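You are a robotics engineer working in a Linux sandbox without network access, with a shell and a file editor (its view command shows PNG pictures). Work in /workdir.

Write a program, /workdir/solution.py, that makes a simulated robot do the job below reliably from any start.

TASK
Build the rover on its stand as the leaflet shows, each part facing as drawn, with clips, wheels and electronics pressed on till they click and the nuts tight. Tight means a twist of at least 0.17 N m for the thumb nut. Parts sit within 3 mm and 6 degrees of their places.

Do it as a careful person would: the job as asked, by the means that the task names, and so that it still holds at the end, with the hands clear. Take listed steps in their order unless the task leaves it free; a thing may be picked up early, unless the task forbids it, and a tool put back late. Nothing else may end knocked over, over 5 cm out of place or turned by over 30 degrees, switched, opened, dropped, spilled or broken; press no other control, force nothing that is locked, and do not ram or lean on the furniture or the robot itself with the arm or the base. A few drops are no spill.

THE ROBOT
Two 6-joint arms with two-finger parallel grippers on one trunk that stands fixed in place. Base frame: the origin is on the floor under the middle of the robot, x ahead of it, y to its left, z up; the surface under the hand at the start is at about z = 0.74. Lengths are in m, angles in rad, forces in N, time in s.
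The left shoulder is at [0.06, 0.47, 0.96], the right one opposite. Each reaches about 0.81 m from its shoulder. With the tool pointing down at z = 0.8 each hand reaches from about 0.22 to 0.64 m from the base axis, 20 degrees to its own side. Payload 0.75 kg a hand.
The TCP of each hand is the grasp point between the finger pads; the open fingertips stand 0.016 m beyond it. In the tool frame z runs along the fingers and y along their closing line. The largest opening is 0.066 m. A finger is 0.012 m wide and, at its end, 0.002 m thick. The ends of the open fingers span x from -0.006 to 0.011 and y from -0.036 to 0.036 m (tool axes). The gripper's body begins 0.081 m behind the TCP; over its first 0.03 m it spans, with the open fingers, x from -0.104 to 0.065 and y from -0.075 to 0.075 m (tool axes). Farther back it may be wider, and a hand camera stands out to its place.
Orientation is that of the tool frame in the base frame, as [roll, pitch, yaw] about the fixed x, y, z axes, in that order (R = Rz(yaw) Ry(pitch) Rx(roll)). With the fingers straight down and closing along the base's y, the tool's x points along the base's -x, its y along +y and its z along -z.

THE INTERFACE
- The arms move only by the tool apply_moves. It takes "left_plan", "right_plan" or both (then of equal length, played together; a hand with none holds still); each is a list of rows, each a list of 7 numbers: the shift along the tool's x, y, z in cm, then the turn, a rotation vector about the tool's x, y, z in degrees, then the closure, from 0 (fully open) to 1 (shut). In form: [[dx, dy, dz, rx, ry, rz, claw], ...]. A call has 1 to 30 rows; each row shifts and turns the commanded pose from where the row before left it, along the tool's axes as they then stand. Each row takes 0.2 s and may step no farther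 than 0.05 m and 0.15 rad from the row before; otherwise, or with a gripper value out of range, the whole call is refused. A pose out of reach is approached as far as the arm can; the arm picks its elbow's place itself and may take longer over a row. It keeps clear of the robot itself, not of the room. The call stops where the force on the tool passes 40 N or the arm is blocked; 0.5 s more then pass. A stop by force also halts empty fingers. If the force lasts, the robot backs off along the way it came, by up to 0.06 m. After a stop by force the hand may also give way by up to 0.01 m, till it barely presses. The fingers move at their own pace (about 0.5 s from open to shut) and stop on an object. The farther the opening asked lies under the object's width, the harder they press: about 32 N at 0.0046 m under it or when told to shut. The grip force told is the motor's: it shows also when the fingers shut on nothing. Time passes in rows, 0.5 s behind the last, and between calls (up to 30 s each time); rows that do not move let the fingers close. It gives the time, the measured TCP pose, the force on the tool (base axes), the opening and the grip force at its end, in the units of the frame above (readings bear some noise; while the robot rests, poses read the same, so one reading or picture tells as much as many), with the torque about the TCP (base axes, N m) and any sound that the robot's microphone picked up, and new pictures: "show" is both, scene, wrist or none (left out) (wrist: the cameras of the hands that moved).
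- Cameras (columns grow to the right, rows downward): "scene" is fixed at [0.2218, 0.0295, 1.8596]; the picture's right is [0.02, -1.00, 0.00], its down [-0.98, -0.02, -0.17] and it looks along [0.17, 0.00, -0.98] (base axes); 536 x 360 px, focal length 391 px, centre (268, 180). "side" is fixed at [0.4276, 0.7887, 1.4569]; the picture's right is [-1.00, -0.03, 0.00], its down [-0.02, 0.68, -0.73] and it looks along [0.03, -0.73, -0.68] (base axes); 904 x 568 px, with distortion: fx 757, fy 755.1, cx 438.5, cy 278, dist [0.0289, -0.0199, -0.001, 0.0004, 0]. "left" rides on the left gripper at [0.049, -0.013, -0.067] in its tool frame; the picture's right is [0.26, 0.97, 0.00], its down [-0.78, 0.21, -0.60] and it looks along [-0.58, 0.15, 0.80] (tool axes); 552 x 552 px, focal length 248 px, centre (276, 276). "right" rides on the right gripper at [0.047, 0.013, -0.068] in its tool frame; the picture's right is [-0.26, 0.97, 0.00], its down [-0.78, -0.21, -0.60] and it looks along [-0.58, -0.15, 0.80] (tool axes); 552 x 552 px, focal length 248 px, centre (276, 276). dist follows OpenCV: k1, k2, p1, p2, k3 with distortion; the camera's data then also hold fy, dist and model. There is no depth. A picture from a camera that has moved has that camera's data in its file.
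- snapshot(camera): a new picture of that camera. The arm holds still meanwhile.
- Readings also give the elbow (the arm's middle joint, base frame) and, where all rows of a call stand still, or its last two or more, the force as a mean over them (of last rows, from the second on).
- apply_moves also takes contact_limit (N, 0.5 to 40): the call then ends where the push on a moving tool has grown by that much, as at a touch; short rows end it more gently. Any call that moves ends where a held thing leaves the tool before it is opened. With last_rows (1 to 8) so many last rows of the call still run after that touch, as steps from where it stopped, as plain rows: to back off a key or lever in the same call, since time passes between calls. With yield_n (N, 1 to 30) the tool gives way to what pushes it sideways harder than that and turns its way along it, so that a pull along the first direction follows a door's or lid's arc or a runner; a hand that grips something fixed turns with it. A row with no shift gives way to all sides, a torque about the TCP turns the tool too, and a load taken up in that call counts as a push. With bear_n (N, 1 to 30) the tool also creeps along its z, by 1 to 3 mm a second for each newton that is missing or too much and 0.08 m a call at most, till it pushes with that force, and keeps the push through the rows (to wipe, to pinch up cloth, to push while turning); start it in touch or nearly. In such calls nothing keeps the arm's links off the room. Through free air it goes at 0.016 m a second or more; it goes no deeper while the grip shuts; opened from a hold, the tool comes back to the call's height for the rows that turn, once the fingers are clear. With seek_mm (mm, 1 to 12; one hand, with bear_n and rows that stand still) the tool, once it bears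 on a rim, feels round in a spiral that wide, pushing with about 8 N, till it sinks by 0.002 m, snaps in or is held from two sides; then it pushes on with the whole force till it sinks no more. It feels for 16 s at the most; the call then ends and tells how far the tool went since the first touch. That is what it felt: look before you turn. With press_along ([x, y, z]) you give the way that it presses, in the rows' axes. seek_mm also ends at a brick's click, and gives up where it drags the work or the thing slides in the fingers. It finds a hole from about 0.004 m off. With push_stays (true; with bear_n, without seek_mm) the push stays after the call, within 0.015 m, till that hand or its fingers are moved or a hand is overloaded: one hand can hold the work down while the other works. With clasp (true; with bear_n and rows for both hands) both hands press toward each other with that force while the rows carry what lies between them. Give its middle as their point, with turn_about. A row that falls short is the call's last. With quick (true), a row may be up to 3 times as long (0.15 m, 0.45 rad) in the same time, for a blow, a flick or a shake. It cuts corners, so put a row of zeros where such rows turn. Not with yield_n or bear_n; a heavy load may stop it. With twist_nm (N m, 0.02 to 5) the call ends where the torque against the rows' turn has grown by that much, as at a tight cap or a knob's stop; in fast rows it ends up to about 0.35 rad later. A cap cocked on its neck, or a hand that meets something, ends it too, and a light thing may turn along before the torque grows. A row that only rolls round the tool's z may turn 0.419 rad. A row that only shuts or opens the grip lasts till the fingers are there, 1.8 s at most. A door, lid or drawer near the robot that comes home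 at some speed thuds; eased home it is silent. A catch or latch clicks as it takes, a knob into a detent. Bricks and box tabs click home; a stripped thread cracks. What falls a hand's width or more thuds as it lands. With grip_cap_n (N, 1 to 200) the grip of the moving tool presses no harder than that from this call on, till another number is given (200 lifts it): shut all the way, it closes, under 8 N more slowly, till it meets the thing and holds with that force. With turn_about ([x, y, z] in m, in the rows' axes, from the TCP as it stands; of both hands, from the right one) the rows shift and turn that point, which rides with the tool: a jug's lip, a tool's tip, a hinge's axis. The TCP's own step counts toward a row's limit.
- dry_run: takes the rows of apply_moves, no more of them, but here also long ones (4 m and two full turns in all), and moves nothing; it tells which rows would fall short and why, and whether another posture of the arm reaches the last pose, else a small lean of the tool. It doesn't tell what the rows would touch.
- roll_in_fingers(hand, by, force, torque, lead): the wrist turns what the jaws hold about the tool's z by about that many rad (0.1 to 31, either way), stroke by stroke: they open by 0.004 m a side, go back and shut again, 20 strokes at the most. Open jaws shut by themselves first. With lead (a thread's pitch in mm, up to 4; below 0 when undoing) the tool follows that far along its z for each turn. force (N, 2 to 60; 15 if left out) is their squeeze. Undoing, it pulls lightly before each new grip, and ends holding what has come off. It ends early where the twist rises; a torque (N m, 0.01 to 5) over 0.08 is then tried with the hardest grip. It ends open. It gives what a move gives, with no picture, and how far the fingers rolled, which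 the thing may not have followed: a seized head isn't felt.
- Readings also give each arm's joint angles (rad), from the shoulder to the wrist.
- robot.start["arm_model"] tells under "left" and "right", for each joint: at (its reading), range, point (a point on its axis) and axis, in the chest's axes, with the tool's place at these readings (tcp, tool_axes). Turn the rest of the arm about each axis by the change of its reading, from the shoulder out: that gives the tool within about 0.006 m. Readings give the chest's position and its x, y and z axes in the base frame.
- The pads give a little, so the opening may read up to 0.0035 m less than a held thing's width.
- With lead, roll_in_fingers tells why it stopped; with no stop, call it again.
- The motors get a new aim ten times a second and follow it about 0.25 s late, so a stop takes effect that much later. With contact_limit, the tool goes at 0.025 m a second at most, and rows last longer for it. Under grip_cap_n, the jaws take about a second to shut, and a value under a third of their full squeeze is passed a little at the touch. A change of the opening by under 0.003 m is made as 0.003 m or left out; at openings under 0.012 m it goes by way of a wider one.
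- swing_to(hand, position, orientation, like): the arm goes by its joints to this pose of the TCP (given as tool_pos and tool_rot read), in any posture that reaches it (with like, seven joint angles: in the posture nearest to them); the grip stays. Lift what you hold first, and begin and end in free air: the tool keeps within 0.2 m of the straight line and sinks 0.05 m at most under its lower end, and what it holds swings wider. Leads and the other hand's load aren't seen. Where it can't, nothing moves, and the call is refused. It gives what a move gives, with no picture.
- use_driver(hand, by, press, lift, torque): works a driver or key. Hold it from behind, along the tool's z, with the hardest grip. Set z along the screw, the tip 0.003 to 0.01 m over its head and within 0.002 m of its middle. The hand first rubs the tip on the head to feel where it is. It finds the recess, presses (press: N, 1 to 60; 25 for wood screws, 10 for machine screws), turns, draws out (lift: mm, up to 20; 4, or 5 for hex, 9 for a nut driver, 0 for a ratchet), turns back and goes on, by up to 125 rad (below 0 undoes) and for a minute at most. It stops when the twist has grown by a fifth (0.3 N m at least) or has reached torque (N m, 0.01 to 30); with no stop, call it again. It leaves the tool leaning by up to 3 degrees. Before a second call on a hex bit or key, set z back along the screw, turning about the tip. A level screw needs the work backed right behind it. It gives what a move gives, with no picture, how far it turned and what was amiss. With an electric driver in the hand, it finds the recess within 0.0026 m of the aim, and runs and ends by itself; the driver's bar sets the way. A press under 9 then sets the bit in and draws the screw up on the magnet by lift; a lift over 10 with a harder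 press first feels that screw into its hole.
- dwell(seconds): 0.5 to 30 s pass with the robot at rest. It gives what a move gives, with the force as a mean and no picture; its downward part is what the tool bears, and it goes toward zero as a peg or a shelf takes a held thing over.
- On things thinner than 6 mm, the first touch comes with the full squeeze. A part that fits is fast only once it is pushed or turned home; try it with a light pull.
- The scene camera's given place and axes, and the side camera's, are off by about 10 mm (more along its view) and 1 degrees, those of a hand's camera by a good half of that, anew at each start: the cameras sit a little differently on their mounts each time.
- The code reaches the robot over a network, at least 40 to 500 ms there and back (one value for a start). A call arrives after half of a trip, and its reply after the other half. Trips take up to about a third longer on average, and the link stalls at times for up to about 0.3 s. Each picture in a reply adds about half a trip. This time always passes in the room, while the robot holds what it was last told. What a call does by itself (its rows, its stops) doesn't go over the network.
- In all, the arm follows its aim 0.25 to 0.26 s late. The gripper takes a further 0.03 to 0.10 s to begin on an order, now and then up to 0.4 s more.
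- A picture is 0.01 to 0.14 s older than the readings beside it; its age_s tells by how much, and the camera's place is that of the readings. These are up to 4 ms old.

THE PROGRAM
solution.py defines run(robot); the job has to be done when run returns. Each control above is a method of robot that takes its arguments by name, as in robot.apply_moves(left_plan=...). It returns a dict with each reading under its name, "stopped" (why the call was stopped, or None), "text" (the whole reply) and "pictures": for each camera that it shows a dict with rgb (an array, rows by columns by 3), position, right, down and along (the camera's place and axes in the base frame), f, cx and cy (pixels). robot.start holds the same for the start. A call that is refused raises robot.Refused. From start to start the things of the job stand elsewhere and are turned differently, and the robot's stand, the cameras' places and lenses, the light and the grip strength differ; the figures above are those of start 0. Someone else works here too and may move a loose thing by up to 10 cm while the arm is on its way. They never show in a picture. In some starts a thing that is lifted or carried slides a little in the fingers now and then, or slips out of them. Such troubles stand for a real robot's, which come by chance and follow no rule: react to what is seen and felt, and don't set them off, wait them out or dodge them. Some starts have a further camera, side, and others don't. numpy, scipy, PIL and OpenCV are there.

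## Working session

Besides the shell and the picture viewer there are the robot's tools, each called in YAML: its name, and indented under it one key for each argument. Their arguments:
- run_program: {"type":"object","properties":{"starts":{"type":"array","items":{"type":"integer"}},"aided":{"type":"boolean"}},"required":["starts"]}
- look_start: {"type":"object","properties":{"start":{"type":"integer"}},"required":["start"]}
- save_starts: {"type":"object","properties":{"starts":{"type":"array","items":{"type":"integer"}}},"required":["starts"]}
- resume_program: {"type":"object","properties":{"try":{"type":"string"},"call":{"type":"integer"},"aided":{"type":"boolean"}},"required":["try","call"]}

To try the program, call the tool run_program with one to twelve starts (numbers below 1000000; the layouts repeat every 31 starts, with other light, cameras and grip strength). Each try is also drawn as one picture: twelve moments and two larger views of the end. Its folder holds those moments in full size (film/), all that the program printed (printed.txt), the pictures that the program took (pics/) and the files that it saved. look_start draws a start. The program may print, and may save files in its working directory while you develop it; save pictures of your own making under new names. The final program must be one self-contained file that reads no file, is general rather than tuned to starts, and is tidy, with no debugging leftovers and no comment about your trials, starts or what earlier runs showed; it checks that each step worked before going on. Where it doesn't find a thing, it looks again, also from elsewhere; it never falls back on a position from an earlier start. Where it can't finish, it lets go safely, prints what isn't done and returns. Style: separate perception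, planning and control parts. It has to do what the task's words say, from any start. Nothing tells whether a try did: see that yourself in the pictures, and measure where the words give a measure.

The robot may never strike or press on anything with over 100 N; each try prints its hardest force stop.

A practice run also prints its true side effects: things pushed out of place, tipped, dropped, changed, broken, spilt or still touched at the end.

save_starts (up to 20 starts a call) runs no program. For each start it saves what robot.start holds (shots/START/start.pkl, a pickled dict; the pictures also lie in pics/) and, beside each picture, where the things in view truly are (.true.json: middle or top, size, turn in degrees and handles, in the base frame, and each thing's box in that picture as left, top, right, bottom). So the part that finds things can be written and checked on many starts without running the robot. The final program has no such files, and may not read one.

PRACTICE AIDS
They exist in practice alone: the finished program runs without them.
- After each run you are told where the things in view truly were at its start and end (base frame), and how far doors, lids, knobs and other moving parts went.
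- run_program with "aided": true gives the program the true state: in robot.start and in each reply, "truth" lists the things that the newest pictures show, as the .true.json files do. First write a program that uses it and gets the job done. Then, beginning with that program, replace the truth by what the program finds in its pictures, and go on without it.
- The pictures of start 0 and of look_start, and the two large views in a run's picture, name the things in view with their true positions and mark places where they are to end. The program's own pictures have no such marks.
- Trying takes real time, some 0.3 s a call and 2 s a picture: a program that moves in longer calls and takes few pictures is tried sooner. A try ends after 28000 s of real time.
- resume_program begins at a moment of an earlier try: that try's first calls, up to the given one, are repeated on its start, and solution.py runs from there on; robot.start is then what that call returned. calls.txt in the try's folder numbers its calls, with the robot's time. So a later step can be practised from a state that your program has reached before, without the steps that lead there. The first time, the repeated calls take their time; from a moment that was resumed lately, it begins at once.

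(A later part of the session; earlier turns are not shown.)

```bash
cd /workdir; cat src/b_models.py
```

```text
# ======================================================================================
# Models of the kit. The rover's frame: x across, y to the rear, z up from the chassis plate.
# ======================================================================================

SIDES = (-1, 1)
POSTS = [(43, 73.5), (-43, 73.5), (38, -71.5), (-38, -71.5)]
STAND_HEIGHT, PLATE = 40.0, 4.0
THREAD_LEAD, THREAD_TURN = 0.8 / (2 * np.pi), 37.0
SEATED_TWIST, TIGHT_TWIST = 0.15, 0.25


def mark(radius, z, at=(0, 0)):
    """The mouth of a hole in a level face."""
    return rod(radius, (z, z + 0.05), at, sides=12), "hole"


def stand_pieces():
    top = STAND_HEIGHT
    pieces = [(box((-27, 27), (-45.5, 74.5), (0, top)), "wood"), (box((-45, 45), (-35.5, 64.5), (0, 3.5)), "white")]
    pieces += [(lathe([(r, top), (r, top + 9.5), (r - 1.4, top + 13)], (0, y), sides=12), "metal")
               for r, y in ((2.4, 2.5), (3.9, 62.5))]
    return pieces + [mark(3.1, 3.5, (37 * k, y)) for k in SIDES for y in (-25.5, 54.5)]


def chassis_pieces():
    pieces = [(slab(52.5, 83.5, 9, (-PLATE, 0)), "blue"), mark(2.3, 0, (0, 2.5)), mark(3.95, 0, (0, 62.5)),
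              (rod(8, (-21, -PLATE), (0, -68)), "other")]
    for at in POSTS:
        pieces += [(rod(2.2, (0, 45.6), at, sides=12), "blue"),
                   (lathe([(2.47, 45.6), (2.47, 60.7), (1.5, 62.2)], at, sides=12), "metal")]
    for k in SIDES:
        walls = [((36, 38.6), (-60.1, -14.9), 8.5), ((22.3, 36), (-60.1, -57.5), 8.5), ((22.3, 36), (-17.5, -14.9), 8.5),
                 ((28.8, 49.3), (-11.9, -9.5), 7.2), ((28.8, 49.3), (61.5, 63.9), 7.2)]
        walls += [(x, y, 7.2) for x in ((26.4, 28.8), (49.3, 51.7)) for y in ((-11.9, 13.6), (31.3, 63.9))]
        pieces += [(box(k * np.array(x), y, (0, height)), "blue") for x, y, height in walls]
    return pieces


def deck_pieces():
    pieces = [(slab(52.5, 83.5, 9, (-PLATE, 0)), "white"), (box((-22, 22), (-13.5, -3.5), (18, 27.6)), "black"),
              (rod(9, (0, 8.4), (0, -37.5)), "black"), mark(4.26, 8.4, (0, -37.5)),
              (box((-10.9, 10.9), (-74.4, -64.4), (0, 9.8)), "black"),
              (box((-6.2, 6.2), (-70.7, -68.1), (9.8, 9.85)), "hole")]
    pieces += [mark(2.9, 0, at) for at in POSTS]
    for k in SIDES:
        pieces += [(box((14 * k, 22 * k), (-13.5, -3.5), (0, 18)), "black")]
        for y in (16.5, 72.5):
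            pieces += [(rod(3.5, (0, 4.8), (21 * k, y), sides=12), "metal"),
                       (lathe([(1.5, 4.8), (1.5, 9.4), (0.75, 10.9)], (21 * k, y), sides=8), "metal")]
    return pieces


def battery_pieces():
    return [(slab(35, 19, 4.3, (0, 20.4)), "green"), (box((-25, 25), (-13, 13), (20.4, 20.6)), "white")]


def motor_pieces():
    return [(box((-9.6, 9.6), (-12.8, 34.5), (-11, 11)), "yellow"), (rod(10.1, (-31.2, -12.8), axis="y"), "metal"),
            (rod(10.1, (-35, -31.2), axis="y"), "black"),
            (lathe([(2.56, 9.6), (2.56, 25), (1.6, 27)], (23.6, 0), "x", 12), "white")]


def clip_pieces():
    depth = (-7.6, 7.6)
    legs = [(np.vstack([box((9.9 * k, 13.3 * k), depth, (-15.2, 4.4)), box((11.1 * k, 13.3 * k), depth, (-17.6,))]), "red")
            for k in SIDES]
    return legs + [(box((-13.3, 13.3), depth, (4.4, 8.4)), "red"), (box((-6, 6), depth, (8.4, 18)), "red")]


def wheel_pieces():
    """The axle lies along x; the spoked side faces +x."""
    return [(lathe([(30.2, -12.7), (32.5, -9.2), (32.5, 9.2), (30.2, 12.7)], axis="x", sides=32), "black"),
            (rod(24.3, (-12.8, 12.8), axis="x", sides=24), "yellow"), (rod(3, (-12.85, -12.8), axis="x"), "hole")]


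def spacer_pieces():
    return [(rod(6, (-21, 21)), "metal"), mark(3.2, 21), mark(3.2, -21.05)]


def nut_pieces():
    return [(rod(12, (4, 13), sides=24), "brass"), (rod(7, (0, 4)), "brass"), mark(2.75, 13), mark(2.75, -0.05)]


def board_pieces():
    pieces = [(slab(26.7, 34, 3.3, (0, 1.6)), "green"), (box((-7.1, 7.1), (19.9, 34), (1.6, 12)), "white"),
              (box((-6.9, 6.9), (-8.9, 4.9), (1.6, 2.8)), "hole")]
    for k in SIDES:
        pieces += [(box((21.5 * k, 26.6 * k), (-22, 22), (1.6, 10.1)), "black")]
        pieces += [mark(1.9, 1.6, (21 * k, y)) for y in (-28, 28)]
    return pieces


def sensor_pieces():
    blade = np.vstack([box((-6, 6), (-1.1, 1.1), (0, -6.5)), box((-5.3, 5.3), (-0.4, 0.4), (-8,))])
    pieces = [(box((-22.5, 22.5), (-0.8, 0.6), (5, 26)), "blue"), (box((-14, 14), (0.6, 1.9), (10, 21)), "black"),
              (box((-8, 8), (-2.1, 2.1), (0, 5)), "black"), (blade, "brass")]
    return pieces + [(rod(8, (-13, -0.8), (12.8 * k, 15.5), "y"), "metal") for k in SIDES]


def beacon_pieces():
    return [(rod(10.65, (0, 9)), "black"), (lathe([(10.25, 9), (10.25, 21), (8.15, 26)]), "orange"),
            (lathe([(2.6, -8), (3.7, -7), (3.7, 0)], sides=12), "black")]


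def leaflet_pieces():
    sheet = box((0, 1.5), (-210, 210), (0, 297)) @ rot(30 * DEG * EY).T
    return [(sheet, "white")]


def peg_plate_pieces():
    pegs = [(rod(2, (8, 20), (25 * i, 28 * j), sides=8), "wood") for i in SIDES for j in SIDES]
    return pegs + [(box((-40, 40), (-45, 45), (0, 8)), "wood")]


def deck_rest_pieces():
    bars = [(box((-45, 45), (38 * k, 50 * k), (0, 12)), "wood") for k in SIDES]
    return bars + [(box((-6, 6), (-38, 38), (0, 4.5)), "wood")]


def socket_block_pieces():
    boxes = [((-45, -11), (-17, 17), (0, 12)), ((-11, 11), (-17, 17), (0, 6)), ((11, 45), (-17, 17), (0, 12)),
             ((11, 45), (-14, -7.5), (12, 18.5))]
    return [(box(*spans), "wood") for spans in boxes]


class Kind:
    """A sort of part: its shape, the ways it can lie and the places where it can be pinched.

    clues: material, least and most area and height over the table of patches that give it away.
    downs: own directions that point down when it lies on the table, the usual ones first.
    pinches: middle, closing direction, width and cost of each pair of faces that the fingers can take.
    axle: its axis, if it is round; halves: axes about which half a turn changes nothing.
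    perches: heights of its origin at which it may be found upright on a holder; cradle: the box of the first one.
    leans: by the number of a way to lie, a turn (own axes) with which it may be let go and still sinks into it.
    """

    def __init__(self, name, pieces, clues=(), downs=(-EZ,), pinches=(), axle=None, halves=(), perches=(), cradle=None,
                 leans=()):
        self.name, self.clues, self.pinches, self.axle, self.leans = name, clues, pinches, axle, dict(leans)
        self.shape, self.body = Shape(pieces, 2.0), Shape([piece for piece in pieces if piece[1] != "hole"], 4.0)
        self.flips = [np.eye(4)] + [spin(np.pi * axis) for axis in halves]
        spins = [np.eye(4)] if axle is None else [spin(k * 15 * DEG * axle) for k in range(24)]
        self.symmetries = np.array([flip @ turn for flip in self.flips for turn in spins])
        self.rests = [self.resting(unit(down)) for down in downs]
        self.perches = [pose((0, 0, TABLE_Z + height)) for height in perches]
        self.cradle = cradle and Shape([(box(*cradle), "wood")], 8)

    def resting(self, down):
        """The pose, over the base's origin, in which it lies on the table on its face in this direction."""
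        planes = ConvexHull(self.body.corners).equations
        centre = self.body.centre if self.axle is None else self.axle * (self.axle @ self.body.centre)
        face = planes[np.argmax(planes[:, :3] @ down / -(planes[:, :3] @ centre + planes[:, 3]))]
        R = turn_onto(face[:3], -EZ)
        return pose([*-(R @ centre)[:2], TABLE_Z - face[3]], R)

    def grounded(self, T):
        """A pose raised or lowered till it just touches the table."""
        return pose((0, 0, TABLE_Z - apply(T, self.body.corners)[:, 2].min())) @ T

    def headings(self, T, count):
        """A level pose turned to so many headings, or to one if that makes no difference."""
        upright = self.axle is not None and abs(T[2, :3] @ self.axle) > 0.9
        return [spin(2 * np.pi * k / count * EZ) @ T for k in range(1 if upright else count)]

    def stances(self):
        """The poses, over the base's origin, in which it may be found."""
        count = int(np.clip(self.shape.radius * 0.7, 18, 60))
        return [T for level in self.perches[:1] + self.rests for T in self.headings(level, count)]

    def nearest(self, T, wanted):
        """Of all poses that look just like T, the one turned most like another."""
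        poses = [T @ flip for flip in self.flips]
        if self.axle is not None:
            poses = [pose(P[:3, 3], turn_onto(wanted[:3, :3] @ self.axle, P[:3, :3] @ self.axle) @ wanted[:3, :3])
                     for P in poses]
        return max(poses, key=lambda P: (P[:3, :3] * wanted[:3, :3]).sum())

    def settled(self, T, levels=None):
        """The pose nearest to T in which it lies on the table or a holder, or as in one of the given poses."""
        options = []
        for rest, flip in itertools.product(levels or self.rests + self.perches, self.flips):
            up = (rest @ flip)[2, :3]
            if self.axle is not None:
                lengthwise = up @ self.axle
                across = unit(T[2, :3] - self.axle * (T[2, :3] @ self.axle) + 1e-9 * EY)
                up = lengthwise * self.axle + np.sqrt(max(0.0, 1 - lengthwise ** 2)) * across
            options.append((norm([rest[2, 3] - T[2, 3], *100 * (up - T[2, :3])]), rest[2, 3], up))
        _, height, up = min(options, key=lambda option: option[0])
        return pose([*T[:2, 3], height], turn_onto(T[:3, :3] @ up, EZ) @ T[:3, :3])


STAND = Kind("stand", stand_pieces())
LEAFLET = Kind("leaflet", leaflet_pieces(), downs=[], perches=[0])
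PEG_PLATE = Kind("peg plate", peg_plate_pieces(), [("wood", 2500, 12000, 8)], halves=[EZ])
DECK_REST = Kind("deck rest", deck_rest_pieces(), [("wood", 1200, 6000, 10)], halves=[EZ])
SOCKET_BLOCK = Kind("socket block", socket_block_pieces(), [("wood", 1200, 6000, 10)])
CHASSIS = Kind("chassis", chassis_pieces(), [("blue", 4000, 35000, 25)], perches=[23.7], cradle=((-45, 45), (-55, 75), (0, 18)),
               pinches=[((0, 2, 5), EX, 57.6, 0), ((0, 2, 6.6), EX, 57.6, 0.5)])
DECK = Kind("upper deck", deck_pieces(), [("black", 200, 3000, 25)], perches=[16], cradle=((-45, 45), (-55, 55), (0, 11)),
            pinches=[((0, -8.5, 22), EY, 10, 0.3), ((0, -8.5, 19), EX, 44, 0)])
BATTERY = Kind("battery", battery_pieces(), [("green", 300, 5500, 15)], halves=[EZ],
               pinches=[((0, 0, 11), EY, 38, 0)] + [((x, 0, 15), EY, 38, 0.03 * abs(x)) for x in (-20, -10, 10, 20)])
MOTOR = Kind("motor", motor_pieces(), [("yellow", 400, 4000, 14)], [-EZ, EZ, -EX],
             [((0, -4, z), EX, 19.2, 0) for z in (-3, 3)] + [((0, -4, 0), EZ, 22, 0.2)])
CLIP = Kind("clip", clip_pieces(), [("red", 120, 2000, 9)], [EY, -EZ, EX], halves=[EZ],
            pinches=[((0, 0, 3), EX, 26.6, 0), ((0, 0, 14), EX, 12, 0.4), ((0, 0, 11), EY, 15.2, 0.2)]
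            + [((0, 2 * k, 11.2), EZ, 13.6, 1.5) for k in SIDES])
WHEEL = Kind("wheel", wheel_pieces(), [("black", 650, 8500, 38)], [-EZ, EX, -EX],
             [((0, 0, 20), EX, 25.6, 0), ((0, 0, 26), EX, 25.6, 0.2)], axle=EX, perches=[36], cradle=((-21, 21), (-30, 30), (0, 11)))
SPACER = Kind("spacer", spacer_pieces(), [("hole", 3, 70, 42), ("hole", 3, 70, 50), ("metal", 200, 1000, 7)], [-EZ, EX],
              [((0, 0, 12), EX, 12, 0), ((0, 0, 17), EX, 12, 0.5), ((0, 0, 0), EX, 12, 0.3)], axle=EZ, halves=[EX], perches=[29, 24.7])
NUT = Kind("thumb nut", nut_pieces(), [("hole", 3, 60, 13), ("brass", 100, 1150, 9)], [-EZ, EZ],
           [((0, 0, 8.5), EX, 24, 0), ((0, 0, 10.3), EX, 24, 0.6)], axle=EZ)
BOARD = Kind("board", board_pieces(), [("green", 500, 7000, 3)],
             pinches=[((0, 0, 7), EX, 53.3, 0), ((0, 0, 8.6), EX, 53.3, 0.3)] + [((0, 14 * k, 8.3), EX, 53.3, 0.7) for k in SIDES])
SENSOR = Kind("sensor", sensor_pieces(), [("blue", 100, 3000, 12)], [-EY, EY, (0, -0.4, 1)],
              [((0, -6, 15.5), EX, 41.6, 0), ((0, -2.5, 15.5), EX, 45, 0.3)]
              + [((17 * k, -2, 15.5), EZ, 21, 2) for k in SIDES], leans={1: -25 * DEG * EX})
BEACON = Kind("beacon", beacon_pieces(), [("orange", 110, 1500, 12)], [EX, EZ], [((0, 0, 11), EX, 20.8, 0)], axle=EZ)

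WHEEL_AND_MOTOR = tuple(((-11.5, 0, z), (1, 0, 0), 55, cost) for z, cost in ((3, 0), (5, 0.3)))
HOLDERS = [PEG_PLATE, SOCKET_BLOCK, DECK_REST]
KIT = {CHASSIS: 1, DECK: 1, WHEEL: 2, BATTERY: 1, MOTOR: 2, BOARD: 1, CLIP: 2, BEACON: 1, SENSOR: 1, NUT: 4, SPACER: 4}


class Seat:
    """A part's place on the rover.

    host: the kind that carries it; T: its pose in the host's frame; way: the direction in which it goes on.
    depth: how far it goes from the first touch; tips: its points that touch first.
    fix: how it is made fast: "drop", "click", "squeeze" or "screw"; slack: how far short it may be before that.
    lean: the sideways share of a push that keeps the rover from tipping over the stand's edge.
    failures: the tool's poses with which a part would not go in.
    """

    def __init__(self, kind, host, T, depth, tips, fix="drop", slack=2.5, way=-EZ, lean=0):
        self.kind, self.host, self.T, self.depth, self.way, self.lean = kind, host, T, depth, way, lean
        self.tips, self.fix, self.slack, self.failures = np.array(tips, float), fix, slack, []


def assembly_steps():
    """The leaflet's steps, each a list of seats."""
    return [
        [Seat(CHASSIS, STAND, pose((0, 0, STAND_HEIGHT + PLATE)), 13, [(0, 2.5, -PLATE), (0, 62.5, -PLATE)])],
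        [Seat(BATTERY, CHASSIS, pose((0, -37.5, 0)), 8.5, box((-33, 33), (-17, 17), (0,)))],
        [Seat(MOTOR, CHASSIS, pose((39.05 * k, 26, 11), rot((k - 1) * np.pi / 2 * EY)), 7.2,
              [(0, -35, -11 * k), (0, 34.5, -11 * k)]) for k in SIDES],
        [Seat(CLIP, CHASSIS, pose((39.05 * k, 22.45, 17.6)), 22, box((-11, 11), (0,), (-17.6,)), "click", 4,
              lean=-0.3 * k * EX) for k in SIDES],
        [Seat(WHEEL, CHASSIS, pose((67.3 * k, 49.6, 11), rot((k - 1) * np.pi / 2 * EZ)), 11.6, [(-12.8, 0, 0)],
              "squeeze", 5, -k * EX, -0.3 * EZ) for k in SIDES],
        [Seat(SPACER, CHASSIS, pose((*at, 21)), 62.2, [(0, 0, -21)], slack=10) for at in POSTS],
        [Seat(DECK, CHASSIS, pose((0, 0, 46)), 20.2, [(*at, -PLATE) for at in POSTS])],
        [Seat(NUT, CHASSIS, pose((*at, 46)), 16.2, [(0, 0, 0)], "screw", 6) for at in POSTS],
        [Seat(BOARD, DECK, pose((0, 44.5, 4.8)), 6.1, box((-21, 21), (-28, 28), (0,)), "click", 4)],
        [Seat(BEACON, DECK, pose((0, -37.5, 8.4)), 8, [(0, 0, -8)], "click", 4)],
        [Seat(SENSOR, DECK, pose((0, -69.4, 9.8)), 8, box((-6, 6), (0,), (-8,)), "click", 4, lean=0.42 * EY)]]


def rover_shadow(wheels):
    """The space under and around the rover, in the stand's frame, with or without that of its wheels."""
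    boxes = [box((-53, 53), (-84, 84), (0, 110))] + [box((-100, 100), (15, 84), (0, 90))] * wheels
    return Shape([(corners, "other") for corners in boxes], 8)
```

```bash
cd /workdir; cat src/d_map.py src/e_finder.py
```

```text
# ======================================================================================
# Perception: the map of the table, and the arms' calibration against it
# ======================================================================================

def soften(information, covariance):
    """Information that is left when a further error is added."""
    return np.linalg.solve(np.eye(6) + information @ covariance, information)


class Calibration:
    """What parts one arm's readings from the truth: joint offsets, bending under weight and the camera's mount."""

    SPREAD = np.r_[np.array([1.2, 1.2, 1.2, 2, 2, 3.5]) * DEG, 1e-6, 0.0015, 0.003, 0.01, 0.015, 1e-6,
                   [7] * 3, [0.7 * DEG] * 3]
    LOCAL_SPREAD = np.array([1.2, 1.2, 1.5, 3, 3, 4]) / 1000

    def __init__(self, chain, mount):
        self.chain, self.first_mount = chain, mount
        self.values, self.prior = np.zeros(18), np.diag(self.SPREAD ** -2)
        self.local, self.local_doubt, self.locality = np.zeros(6), np.diag(self.LOCAL_SPREAD ** 2), np.zeros(6)

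    def nearness(self, q):
        """How much the local offsets, which come from the last pictures, still say about a posture."""
        return np.exp(-(((q - self.locality) / [0.5, 0.5, 0.5, 1.2, 1.0, 2.0]) ** 2).sum(-1, keepdims=True))

    def error(self, q, local=True):
        return self.values[:6] + self.values[6:12] * self.chain.links(q)[2] + local * self.nearness(q) * self.local

    def true(self, reading):
        return reading + self.error(reading)

    def reading(self, q):
        return q - self.error(q - self.values[:6])

    def mount(self):
        return twist(self.values[12:], FINGERTIP) @ self.first_mount

    def camera(self, reading):
        return self.chain.tool(self.true(reading)) @ self.mount()

    def slopes(self, readings, points):
        """How points that ride with the camera move and turn with each value."""
        origins, axes, torque, T = self.chain.links(readings + self.error(readings, local=False))
        joints = carried_along(points[:, None], origins, axes)
        tool_axes, tip = T[:, :3, :3].transpose(0, 2, 1), T[:, :3, :3] @ FINGERTIP + T[:, :3, 3]
        shifts = np.concatenate([tool_axes, 0 * tool_axes], -1)
        slopes = [joints, joints * torque[..., None], shifts, carried_along(points[:, None], tip[:, None], tool_axes)]
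        return T @ self.mount(), np.concatenate(slopes, 1).transpose(0, 2, 1)

    def localise(self, reading, terms):
        """Updates the local offsets by the slopes, weights and misses of one picture's sightings."""
        kept = 0.93 * self.nearness(reading)
        information = np.linalg.inv(kept ** 2 * self.local_doubt + (1 - kept ** 2) * np.diag(self.LOCAL_SPREAD ** 2))
        pull = information @ (kept * self.local)
        for slope, weights, miss in terms:
            information, pull = information + slope.T @ weights @ slope, pull + slope.T @ weights @ miss
        self.local_doubt, self.locality = np.linalg.inv(information), reading
        self.local = self.local_doubt @ pull

    def find_fingers(self, pictures):
        """Takes the camera's mount from where the open fingers show, against the background of several pictures."""
        view = copy.copy(pictures[0])
        view.levels, view.hidden = np.mean([p.levels for p in pictures], 0).astype(np.uint16), 0 * view.hidden
        fingers, fits = Thing(finger_shape(OPENING), np.eye(4)), []
        for depth in (-12, -6, 0, 6, 12):
            view.T = self.first_mount
            for _, T in match_poses(view, fingers.shape, [pose(view.T[:3, 2] * depth)], 20, level=False):
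                view.T = inv(T) @ self.first_mount
                fit = Fit([(view, fingers)], [Tie(view, 7, 0.6 * DEG)]).run(8)
                fits.append((fit.quality(fingers)[0], view.T, fit.information))
        quality, self.first_mount, information = max(fits, key=lambda entry: entry[0])
        note("fingers", round(quality, 2), self.first_mount[:3, 3])  #D
        L = lever(self.first_mount[:3, 3] - FINGERTIP)
        self.prior[12:, 12:] = soften(L.T @ information @ L, np.diag(np.repeat([0.3, 0.4 * DEG], 3) ** 2))


class WristPicture(Picture):
    """A picture from a hand's camera, with the fingers left out."""

    def __init__(self, data, calibration, reading, opening, holding):
        super().__init__(data)
        self.calibration, self.reading, self.opening, self.holding = calibration, reading, opening, holding
        self.screen()

    def place(self):
        self.T = self.calibration.camera(self.reading)

    def screen(self):
        self.place()
        tool = inv(self.calibration.mount())
        joints = self.calibration.chain.links(self.calibration.true(self.reading))[0][1:4]
        limbs = [Thing(limb_shape(), pose(a, turn_onto(EZ, b - a))) for a, b in zip(joints, joints[1:])]
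        self.hidden = self.cover([Thing(finger_root_shape(self.opening), self.T @ tool), *limbs], 10)
        if self.holding:
            self.riders = [Thing(finger_shape(self.opening, 0.7), tool)]
        else:
            self.hidden |= self.cover([Thing(finger_shape(self.opening, 0.7), self.T @ tool)], 2)


class Part(Thing):
    """A thing of a known kind. seat: where it sits on the rover; levels: poses that tell its height and lean there."""

    def __init__(self, kind, T, seat=None, levels=None):
        super().__init__(kind.shape, T)
        self.kind, self.body, self.seat, self.levels = kind, kind.body, seat, levels
        self.absences, self.fast, self.turned = 0, False, 0.0

    def middle(self):
        return apply(self.T, self.shape.centre)

    def loose(self):
        return self.kind in KIT and self.seat is None

    def solid(self):
        return Thing(self.body, self.T, self)


class Load(Part):
    """A part in a hand. Its poses are in the tool's frame; the anchor is where it was when last it moved there."""

    def __init__(self, kind, T, grip, width):
        """grip: the tool's pose in the part's frame with the pinched faces flat between the fingers."""
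        super().__init__(kind, T)
        self.anchor, self.pinch, self.across, self.width = self.T, apply(grip, PAD), grip[:3, 1], width
        self.refused = False

    def settle(self, picture, others):
        """Takes its pose from a picture in which the fingers have just shut on it where it lay."""
        tool = picture.T @ inv(picture.calibration.mount())
        centred = pose((0, -apply(self.T, self.pinch)[1], 0)) @ self.T
        results = []
        for T in (centred, spin(self.squaring(), PAD) @ centred):
            thing = Thing(self.shape, tool @ T)
            ties = [Tie(thing, (1.5, 1.5, 0.4), np.array([1, 1, 4]) * DEG, at=pose(apply(tool, PAD)))]
            results.append((Fit([(picture, thing)], ties, others).run(8, 500).quality(thing)[0], inv(tool) @ thing.T))
        quality, T = max(results, key=lambda entry: entry[0])
        note("settle", round(quality, 2), gap(self.T, T) * [1, 1, 1, 57, 57, 57], "pinch at", apply(T, self.pinch))  #D
        self.T = self.anchor = T

    def squaring(self):
        """The turn by which the fingers bring the pinched faces flat against themselves."""
        return rotvec(turn_onto(self.T[:3, :3] @ self.across, EY))

    def follow(self, picture, others):
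        """Takes its pose from a picture, allowing for a slip. Returns how well the picture bears it out."""
        tool = picture.T @ inv(picture.calibration.mount())

        def fit(T, shift, turn, reach):
            thing = Thing(self.shape, tool @ T)
            ties = [Tie(thing, shift, np.array(turn) * DEG, at=tool @ pose(PAD))]
            return Fit([(picture, thing)], ties, others).run(reach, 500).quality(thing)[0], inv(tool) @ thing.T

        firm = fit(self.anchor, 0.3, 0.4, 3)
        slipped = fit(self.anchor, (3, 0.5, 3), (1.5, 8, 1.5), 10)
        if max(firm[0], slipped[0]) < 0.4:
            tries = [pose(shift) @ spin(angle * DEG * EY, PAD) @ self.anchor
                     for angle in (-24, -12, 0, 12, 24) for shift in (0 * EZ, 5 * EZ)]
            slipped = max([slipped] + [fit(T, (4, 0.5, 4), (2, 8, 2), 12) for T in tries], key=lambda entry: entry[0])
        quality, self.T = firm
        before, after = (picture.project(apply(tool @ T, self.shape.points)) for T in (self.anchor, slipped[1]))
        moved = np.linalg.norm(after - before, axis=1)[picture.shows(before)]
        if slipped[0] > max(firm[0] + 0.04, 0.3) and (not len(moved) or moved.mean() > 1.6):
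            quality, self.T = slipped
            note("SLIP", gap(self.anchor, self.T) * [1, 1, 1, 57, 57, 57], round(firm[0], 2), round(quality, 2), moved.mean())  #D
            self.anchor = self.T
        note("load", self.kind.name, round(quality, 2), gap(self.anchor, self.T) * [1, 1, 1, 57, 57, 57], "free", gap(self.anchor, slipped[1]) * [1, 1, 1, 57, 57, 57], round(slipped[0], 2))  #D
        picture.riders.append(Thing(self.body, inv(picture.calibration.mount()) @ self.T))
        return quality


class Sighting:
    """Where one picture shows a part, relative to the camera."""

    def __init__(self, outline, part):
        picture = outline.picture
        self.calibration, self.reading, self.part = picture.calibration, picture.reading, part
        self.seen, information = outline.evidence()
        ray = inv(self.seen)[:3, 3] - part.shape.centre
        extent = np.ptp(picture.project(outline.points()), axis=0).mean() + 1
        floor = np.diag(np.repeat([0.2 + 0.001 * norm(ray), 0.2 * DEG + 0.3 / extent], 3) ** 2)
        floor[:3, :3] += np.outer(ray, ray) * (0.5 / extent) ** 2
        if part.kind.axle is not None:
            floor[3:, 3:] += 1e4 * np.outer(part.kind.axle, part.kind.axle)
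        self.information = soften(information, floor)

    def repeated_by(self, picture, within=0.15):
        return picture.calibration is self.calibration and np.abs(picture.reading - self.reading).max() < within


class World:
    """What stands where, as far as the pictures have told."""

    def __init__(self, calibrations):
        self.calibrations, self.sightings = calibrations, []
        self.parts, self.clutter, self.table = [], [Thing(trunk_shape(), np.eye(4))], np.zeros((0, 3))
        self.around_deck = []

    def of(self, kind):
        return [part for part in self.parts if part.kind is kind]

    def add(self, part):
        """Enters a part that was found. The table reaches at least that far, and a cradle under it will stay."""
        self.parts.append(part)
        self.table = np.vstack([self.table, part.middle()])
        footing = pose((*part.T[:2, 3], TABLE_Z), rot(np.arctan2(part.T[1, 0], part.T[0, 0]) * EZ))
        if part.kind.cradle and abs(part.T[2, 3] - part.kind.perches[0][2, 3]) < 2.5:
            self.clutter.append(Thing(part.kind.cradle, footing))
        if part.kind is DECK and not self.around_deck:
            self.around_deck.append(Thing(Shape([(slab(100, 130, 60, (0, 15)), "wood")], 8), footing))

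    def unsafe(self):
        """Where nothing should be put down: around the rover, and where the deck's rest may lie hidden."""
        return [Thing(rover_shadow(True), self.of(STAND)[0].T)] + self.around_deck * (not self.of(DECK_REST))

    def remove(self, part):
        self.parts.remove(part)

    def moved(self, part, T):
        """Gives a part a new pose; its earlier sightings stay with the old one."""
        ghost = copy.copy(part)
        for sighting in self.sightings:
            sighting.part = ghost if sighting.part is part else sighting.part
        part.T, part.absences = T, 0

    def obstacles(self, without=None, clutter=True):
        return [part.solid() for part in self.parts if part is not without] + self.clutter * clutter

    def register(self, picture, reach=4, parts=None, slack=1.0):
        """Sets a picture's camera by the known parts in it, and notes where it shows them. Returns their qualities."""
        parts = [part for part in (self.parts if parts is None else parts)
                 if picture.share_seen(part) > 0.15 and norm(part.middle() - picture.T[:3, 3]) < 12 * part.shape.radius + 200]
        stand_ins = [Thing(part.shape, part.T) for part in parts]
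        ties = [Tie(picture, 2 * slack, 0.4 * DEG * slack)] + [Tie(thing, slack, slack * DEG) for thing in stand_ins]
        others = [part for part in self.parts if part not in parts]
        fit = Fit([(picture, thing) for thing in stand_ins], ties, others).run(reach, 400)
        qualities = {}
        for part, outline in zip(parts, fit.outlines):
            if outline.weight.sum() > 6:
                qualities[part] = outline.quality()
                if qualities[part] > 0.4:
                    self.sightings = [s for s in self.sightings if not (s.part is part and s.repeated_by(picture))]
                    self.sightings.append(Sighting(outline, part))
                    part.absences = 0
                elif qualities[part] < 0.2 and outline.weight.sum() > 15:
                    part.absences += 1
        return qualities

    def observe(self, picture, focus, thorough):
        """Corrects the arm's pose by a picture, going mainly by one part; if thorough, also the whole map."""
        qualities = self.register(picture)
        if thorough:
            self.adjust(1)
        sightings = [sighting for sighting in self.sightings if sighting.reading is picture.reading]
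        if qualities.get(focus, 0) <= 0.4:
            sightings += [sighting for sighting in self.sightings if sighting.part is focus and sighting.repeated_by(picture, 0.25)]
        doubt = np.diag(np.repeat([0.5, 0.5 * DEG], 3) ** 2)
        picture.calibration.localise(picture.reading, [
            (-slope[:, :6], weights if part is focus else soften(weights, doubt), miss)
            for part, slope, weights, miss in self.terms(sightings, 6.0)])
        picture.place()
        note("observe", " ".join(f"{'*' * (s.part is focus)}{s.part.kind.name[:5]}:{qualities.get(s.part, 0):.2f}({s.miss[0]:.1f},{s.miss[1]:.1f},{s.miss[2]:.1f})" for s in sightings), "low", [(p.kind.name[:5], round(q, 2)) for p, q in qualities.items() if q <= 0.4], "local", picture.calibration.local * 1000)  #D
        return qualities

    def adjust(self, rounds=3):
        """Finds the calibrations and the parts' poses that agree best with all sightings."""
        parts = list(dict.fromkeys(sighting.part for sighting in self.sightings))
        first = 18 * len(self.calibrations)
        slots = {part: first + 6 * k + np.arange(6) for k, part in enumerate(parts)}
        for turn in range(rounds):
            leniency = 4.0 * 3 ** (rounds - 1 - turn)
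            information, pull = np.zeros((first + 6 * len(parts),) * 2), np.zeros(first + 6 * len(parts))
            for number, calibration in enumerate(self.calibrations):
                own = 18 * number + np.arange(18)
                information[np.ix_(own, own)] += calibration.prior
                pull[own] -= calibration.prior @ calibration.values
                sightings = [sighting for sighting in self.sightings if sighting.calibration is calibration]
                for part, slope, weights, miss in self.terms(sightings, leniency):
                    index = np.r_[own, slots[part]]
                    information[np.ix_(index, index)] += slope.T @ weights @ slope
                    pull[index] -= slope.T @ weights @ miss
            for part, index in slots.items():
                weights, miss = self.lying(part, leniency)
                information[index, index] += weights + np.repeat([30.0, 0.3], 3) ** -2
                pull[index] += weights * miss
            change = np.linalg.solve(information, pull)
            for number, calibration in enumerate(self.calibrations):
                calibration.values = calibration.values + change[18 * number:18 * number + 18]
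            for part, index in slots.items():
                part.T = twist(change[index], part.T[:3, 3]) @ part.T
                if part.kind.grounded(part.T)[2, 3] > part.T[2, 3] + 1:
                    part.T = part.kind.settled(part.T)

    @staticmethod
    def terms(sightings, leniency):
        """For each of some sightings by one arm: its part, and the slope, weights and size of its miss."""
        if not sightings:
            return
        cameras, slopes = sightings[0].calibration.slopes(np.array([s.reading for s in sightings]),
                                                          np.array([s.part.T[:3, 3] for s in sightings]))
        for sighting, camera, slope in zip(sightings, cameras, slopes):
            seen = camera @ sighting.seen
            T = sighting.part.T if sighting.part.kind.axle is None else sighting.part.kind.nearest(sighting.part.T, seen)
            axes = np.kron(np.eye(2), seen[:3, :3])
            miss, weights = gap(seen, T), axes @ sighting.information @ axes.T
            sighting.miss, sighting.chi = miss, miss @ weights @ miss  #D
            yield sighting.part, np.c_[-slope, np.eye(6)], weights / (1 + miss @ weights @ miss / leniency ** 2), miss

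    @staticmethod
    def lying(part, leniency):
        """Weights and misses of a part's height and lean, if it seems to lie flat."""
        miss = gap(part.T, part.kind.settled(part.T, part.levels))
        weights = np.array([0, 0, 0.3 ** -2, (0.2 * DEG) ** -2, (0.2 * DEG) ** -2, 0])
        if part.kind not in (STAND, LEAFLET):
            weights = weights / (1 + weights @ miss ** 2 / (1.5 * leniency) ** 2) ** 2
        return weights, miss


# ======================================================================================
# Perception: finding things
# ======================================================================================

def placed(T, x, y, yaw):
    return pose((x, y, 0), rot(yaw * EZ)) @ T


def find_fixture(pictures, kind, xs, ys, yaws, others=()):
    """A large, upright thing at its likeliest place around the points of a grid, or None."""
    results, lying = [(0.1, None)], (kind.rests + kind.perches)[0]
    for picture in pictures:
        found = []
        for x, y in itertools.product(xs, ys):
            poses = [placed(lying, x, y, yaw * DEG) for yaw in yaws]
            found += match_poses(picture, kind.shape, poses, 0.6 * (xs[1] - xs[0]), others)[:1]
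        for _, T in sorted(found, key=lambda entry: -entry[0])[:5]:
            part = Part(kind, T)
            fit = Fit([(picture, part)], [Tie(part, (15, 15, 3), (DEG, DEG, 0.1))], others).run(6, 300)
            quality, length = fit.quality(part)
            results.append((quality * length / (length + 30), part))
    note("fixture", kind.name, np.sort([entry[0] for entry in results])[::-1][:4])  #D
    return max(results, key=lambda entry: entry[0])[1]


def find_leaflet(pictures):
    return find_fixture(pictures, LEAFLET, (580, 700, 820), range(-240, 241, 120), range(-28, 29, 4))


def find_stand(pictures, others):
    return find_fixture(pictures, STAND, (380, 480, 580), range(-200, 201, 100), range(-120, -59, 6), others)


def blobs(picture, mask, height, least, most):
    """Places over the table of the patches of a mask whose area, in square mm, lies in a range."""
    _, _, stats, middles = cv2.connectedComponentsWithStats(mask.astype(np.uint8))
    spots = picture.on_level(middles[1:], TABLE_Z + height)
    rays = spots - picture.T[:3, 3]
    depth = rays @ picture.T[:3, 2]
    area = stats[1:, 4] * (depth / picture.f) ** 2 * depth / np.linalg.norm(rays, axis=1)
    return spots[(area > least) & (area < most) & (np.abs(spots[:, 0] - 520) < 340) & (np.abs(spots[:, 1]) < 720)]


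def follow_up(picture, part, reach, others):
    """Finds a known part in a picture whose camera is only roughly known, and moves the camera to suit."""
    poses = [spin(yaw * DEG * EZ, part.middle()) @ part.T for yaw in range(-9, 10, 3)]
    poses = [pose(unit(part.middle() - picture.T[:3, 3]) * depth) @ T for T in poses for depth in (-14, 0, 14)]
    first, results = picture.T, [(0.0, picture.T)]
    for _, T in match_poses(picture, part.shape, poses, reach, level=False)[:3]:
        picture.T = part.T @ inv(T) @ first
        fit = Fit([(picture, part)], [Tie(picture, 15, 4 * DEG)], others).run(10, 400)
        results.append((fit.quality(part)[0], picture.T))
    quality, picture.T = max(results, key=lambda entry: entry[0])
    return quality


def spoked_side(wheel, pictures):
    """Above 0 if the pictures show the wheel's dark cut-outs on its +x side and none on the other one."""
    a, votes = np.arange(48) * np.pi / 24, 0.0
    for picture, side in itertools.product(pictures, SIDES):
        ring = apply(wheel.T, along("x", 15.8 * np.cos(a), 15.8 * np.sin(a), 12.8 * side))
        to_eye, uv = picture.T[:3, 3] - ring.mean(0), picture.project(ring)
        facing = side * wheel.T[:3, 0] @ unit(to_eye)
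        if facing > 0.2 and picture.shows(uv).all():
            colours = picture.sample(uv[None])[0]
            yellow = colours[:, :2].mean(1) - colours[:, 2]
            ripple = abs(yellow @ np.exp(6j * a)) / (np.abs(yellow).sum() + 0.1)
            votes += side * facing / norm(to_eye) * (ripple - 0.12)
    note("spoked side", round(votes * 1000, 2))  #D
    return votes


class Finder:
    """Finds loose parts in a set of wrist pictures: patches of colour suggest places, models confirm them."""

    def __init__(self, world, pictures):
        self.world, self.pictures = world, pictures
        self.masks = {picture: self.classify(picture) for picture in pictures}

    @staticmethod
    def classify(picture):
        """A bit for each material that a pixel may show. Metal: all that stands out; hole: small, enclosed dark spots."""
        colours = picture.levels / picture.SCALE
        likely = likeness(colours, picture.glare) > 0.35
        level = np.clip(colours.min(-1) * 128, 0, 255).astype(np.uint8)
        around = cv2.medianBlur(level, 25).astype(np.float32)
        odd = (np.abs(level - around) > 0.11 * around + 2).astype(np.uint8)
        likely[..., MATERIAL["metal"]] = cv2.morphologyEx(odd, cv2.MORPH_CLOSE, np.ones((5, 5), np.uint8))
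        grey, rims = colours.mean(-1), []
        for a in np.arange(12) * np.pi / 6:
            spoke = cv2.line(np.zeros((13, 13), np.uint8), (6, 6), (round(6 + 6 * np.cos(a)), round(6 + 6 * np.sin(a))), 1)
            rims.append(cv2.dilate(grey, spoke))
        rim = np.min(rims, axis=0)
        likely[..., MATERIAL["hole"]] = (grey < 0.8 * rim) & (rim > 0.7)
        return (likely @ (1 << np.arange(len(MATERIALS)))).astype(np.uint16)

    def unexplained(self, picture, material):
        parts = [part for part in self.world.parts if material == "wood" or part.kind not in HOLDERS + [STAND]]
        free = (picture.hidden | picture.cover(parts, 2)) == 0
        return free & (self.masks[picture] >> MATERIAL[material] & 1 > 0)

    def seeds(self, kind):
        """Places where several pictures show a patch that could be of this kind, the likeliest first."""
        seeds = []
        for material, least, most, height in kind.clues:
            spots = np.vstack([blobs(picture, self.unexplained(picture, material), height, least, most)
                               for picture in self.pictures])
            radius, worth = (7, 2) if material == "hole" else (8 + 0.4 * kind.shape.radius, 1)
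            while len(spots):
                near = np.linalg.norm(spots[:, None] - spots, axis=-1) < radius
                group = near[near.sum(1).argmax()]
                seeds.append((1 + worth * (int(group.sum()) - 1), np.median(spots[group], axis=0)))
                spots = spots[~group]
        return sorted(seeds, key=lambda seed: -seed[0])

    def best_views(self, part, count):
        """The pictures that show a part largest and least hidden."""
        worth = []
        for picture in self.pictures:
            seen, eye = picture.share_seen(part), picture.T[:3, 3]
            if seen > 0.3:
                points = apply(part.T, part.shape.points[::len(part.shape.points) // 12])
                hits = cast([other for other in self.world.parts if other is not part], eye, unit(points - eye))[0]
                seen *= (hits > np.linalg.norm(points - eye, axis=1)).mean()
                worth.append((seen ** 2 / norm(part.middle() - eye), picture))
        worth.sort(key=lambda entry: -entry[0])
        return [picture for value, picture in worth[:count] if value > 0.25 * worth[0][0]]

    def examine(self, kind, spot):
        """The quality and the part that best explain a place."""
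        views = self.best_views(Part(kind, placed(kind.stances()[0], *spot[:2], 0)), 5)
        poses = [placed(T, *spot[:2], 0) for T in kind.stances()]
        guesses = []
        for picture in views[:2]:
            ranked = match_poses(picture, kind.shape, poses, 8 + 0.22 * kind.shape.radius, self.world.parts)
            for _, T in distinct(kind, ranked, 4):
                part = Part(kind, T)
                fit = Fit([(view, part) for view in views[:3]], [self.tie(part)], self.world.parts)
                fit.run(12 if kind is DECK else 5, 130)
                guesses.append((self.rating(fit, part), part.T))
        results = [(0.0, None)]
        for _, T in distinct(kind, sorted(guesses, key=lambda entry: -entry[0]), 3):
            part = Part(kind, T)
            fit = Fit([(view, part) for view in views], [self.tie(part)], self.world.parts).run(3, 400)
            results.append((self.rating(fit, part), part))
        note("examine", kind.name, spot, len(views), np.array([r[0] for r in results[1:]]))  #D
        quality, part = max(results, key=lambda entry: entry[0])
        if part and kind is WHEEL and spoked_side(part, self.best_views(part, 8)) < 0:
            part.T = part.T @ spin(np.pi * EZ)
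        return quality, part

    @staticmethod
    def tie(part):
        if part.kind is DECK:
            return Tie(part, (5, 5, 6), (5 * DEG, 5 * DEG, 0.1))
        return Tie(part, (4, 4, 2 if part.kind is SPACER else 0.7), (0.7 * DEG, 0.7 * DEG, 0.15))

    @staticmethod
    def rating(fit, part):
        quality, length = fit.quality(part)
        return quality * length / (length + 40)

    def find(self, kind, count):
        """Adds up to so many parts of a kind to the map."""
        found, seeds = [], self.seeds(kind)
        for support, spot in seeds[:count + (2 if kind in HOLDERS else int(300 / (kind.shape.radius ** 0.5 * 5)))]:
            sure = [entry for entry in found if entry[0] > 0.5]
            if len(sure) >= count and (kind not in (BATTERY, BOARD) or support < 0.5 * sure[0][1]):
                break
            if any(norm((part.middle() - spot)[:2]) < 0.8 * kind.shape.radius for _, _, part in found):
                continue
            quality, part = self.examine(kind, spot)
            if quality > 0.4:
                found.append((quality, support, part))
        added = []
        for quality, _, part in sorted(found, key=lambda entry: -entry[0]):
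            if len(added) < count and Room(self.world.obstacles(clutter=False)).around(part.solid()) > -3:
                note("found", kind.name, round(quality, 2), part.middle())  #D
                added.append(part)
                self.world.add(part)
        return added

    def tighten(self, parts=None, reach=4):
        """Lets all pictures correct the map and the calibrations."""
        self.world.sightings = [s for s in self.world.sightings if not any(s.reading is p.reading for p in self.pictures)]
        for picture in self.pictures:
            picture.place()
            self.world.register(picture, reach, parts, reach / 3)
        self.world.adjust()
        for picture in self.pictures:
            picture.place()


def distinct(kind, ranked, count):
    """The first few ranked poses that differ from each other."""
    chosen = []
    for score, T in ranked:
        misses = [gap(kind.nearest(T, other), other) for _, other in chosen]
        if all(norm(miss[:3]) > 4 or norm(miss[3:]) > 25 * DEG for miss in misses):
            chosen.append((score, T))
        if len(chosen) == count:
            break
    return chosen
```

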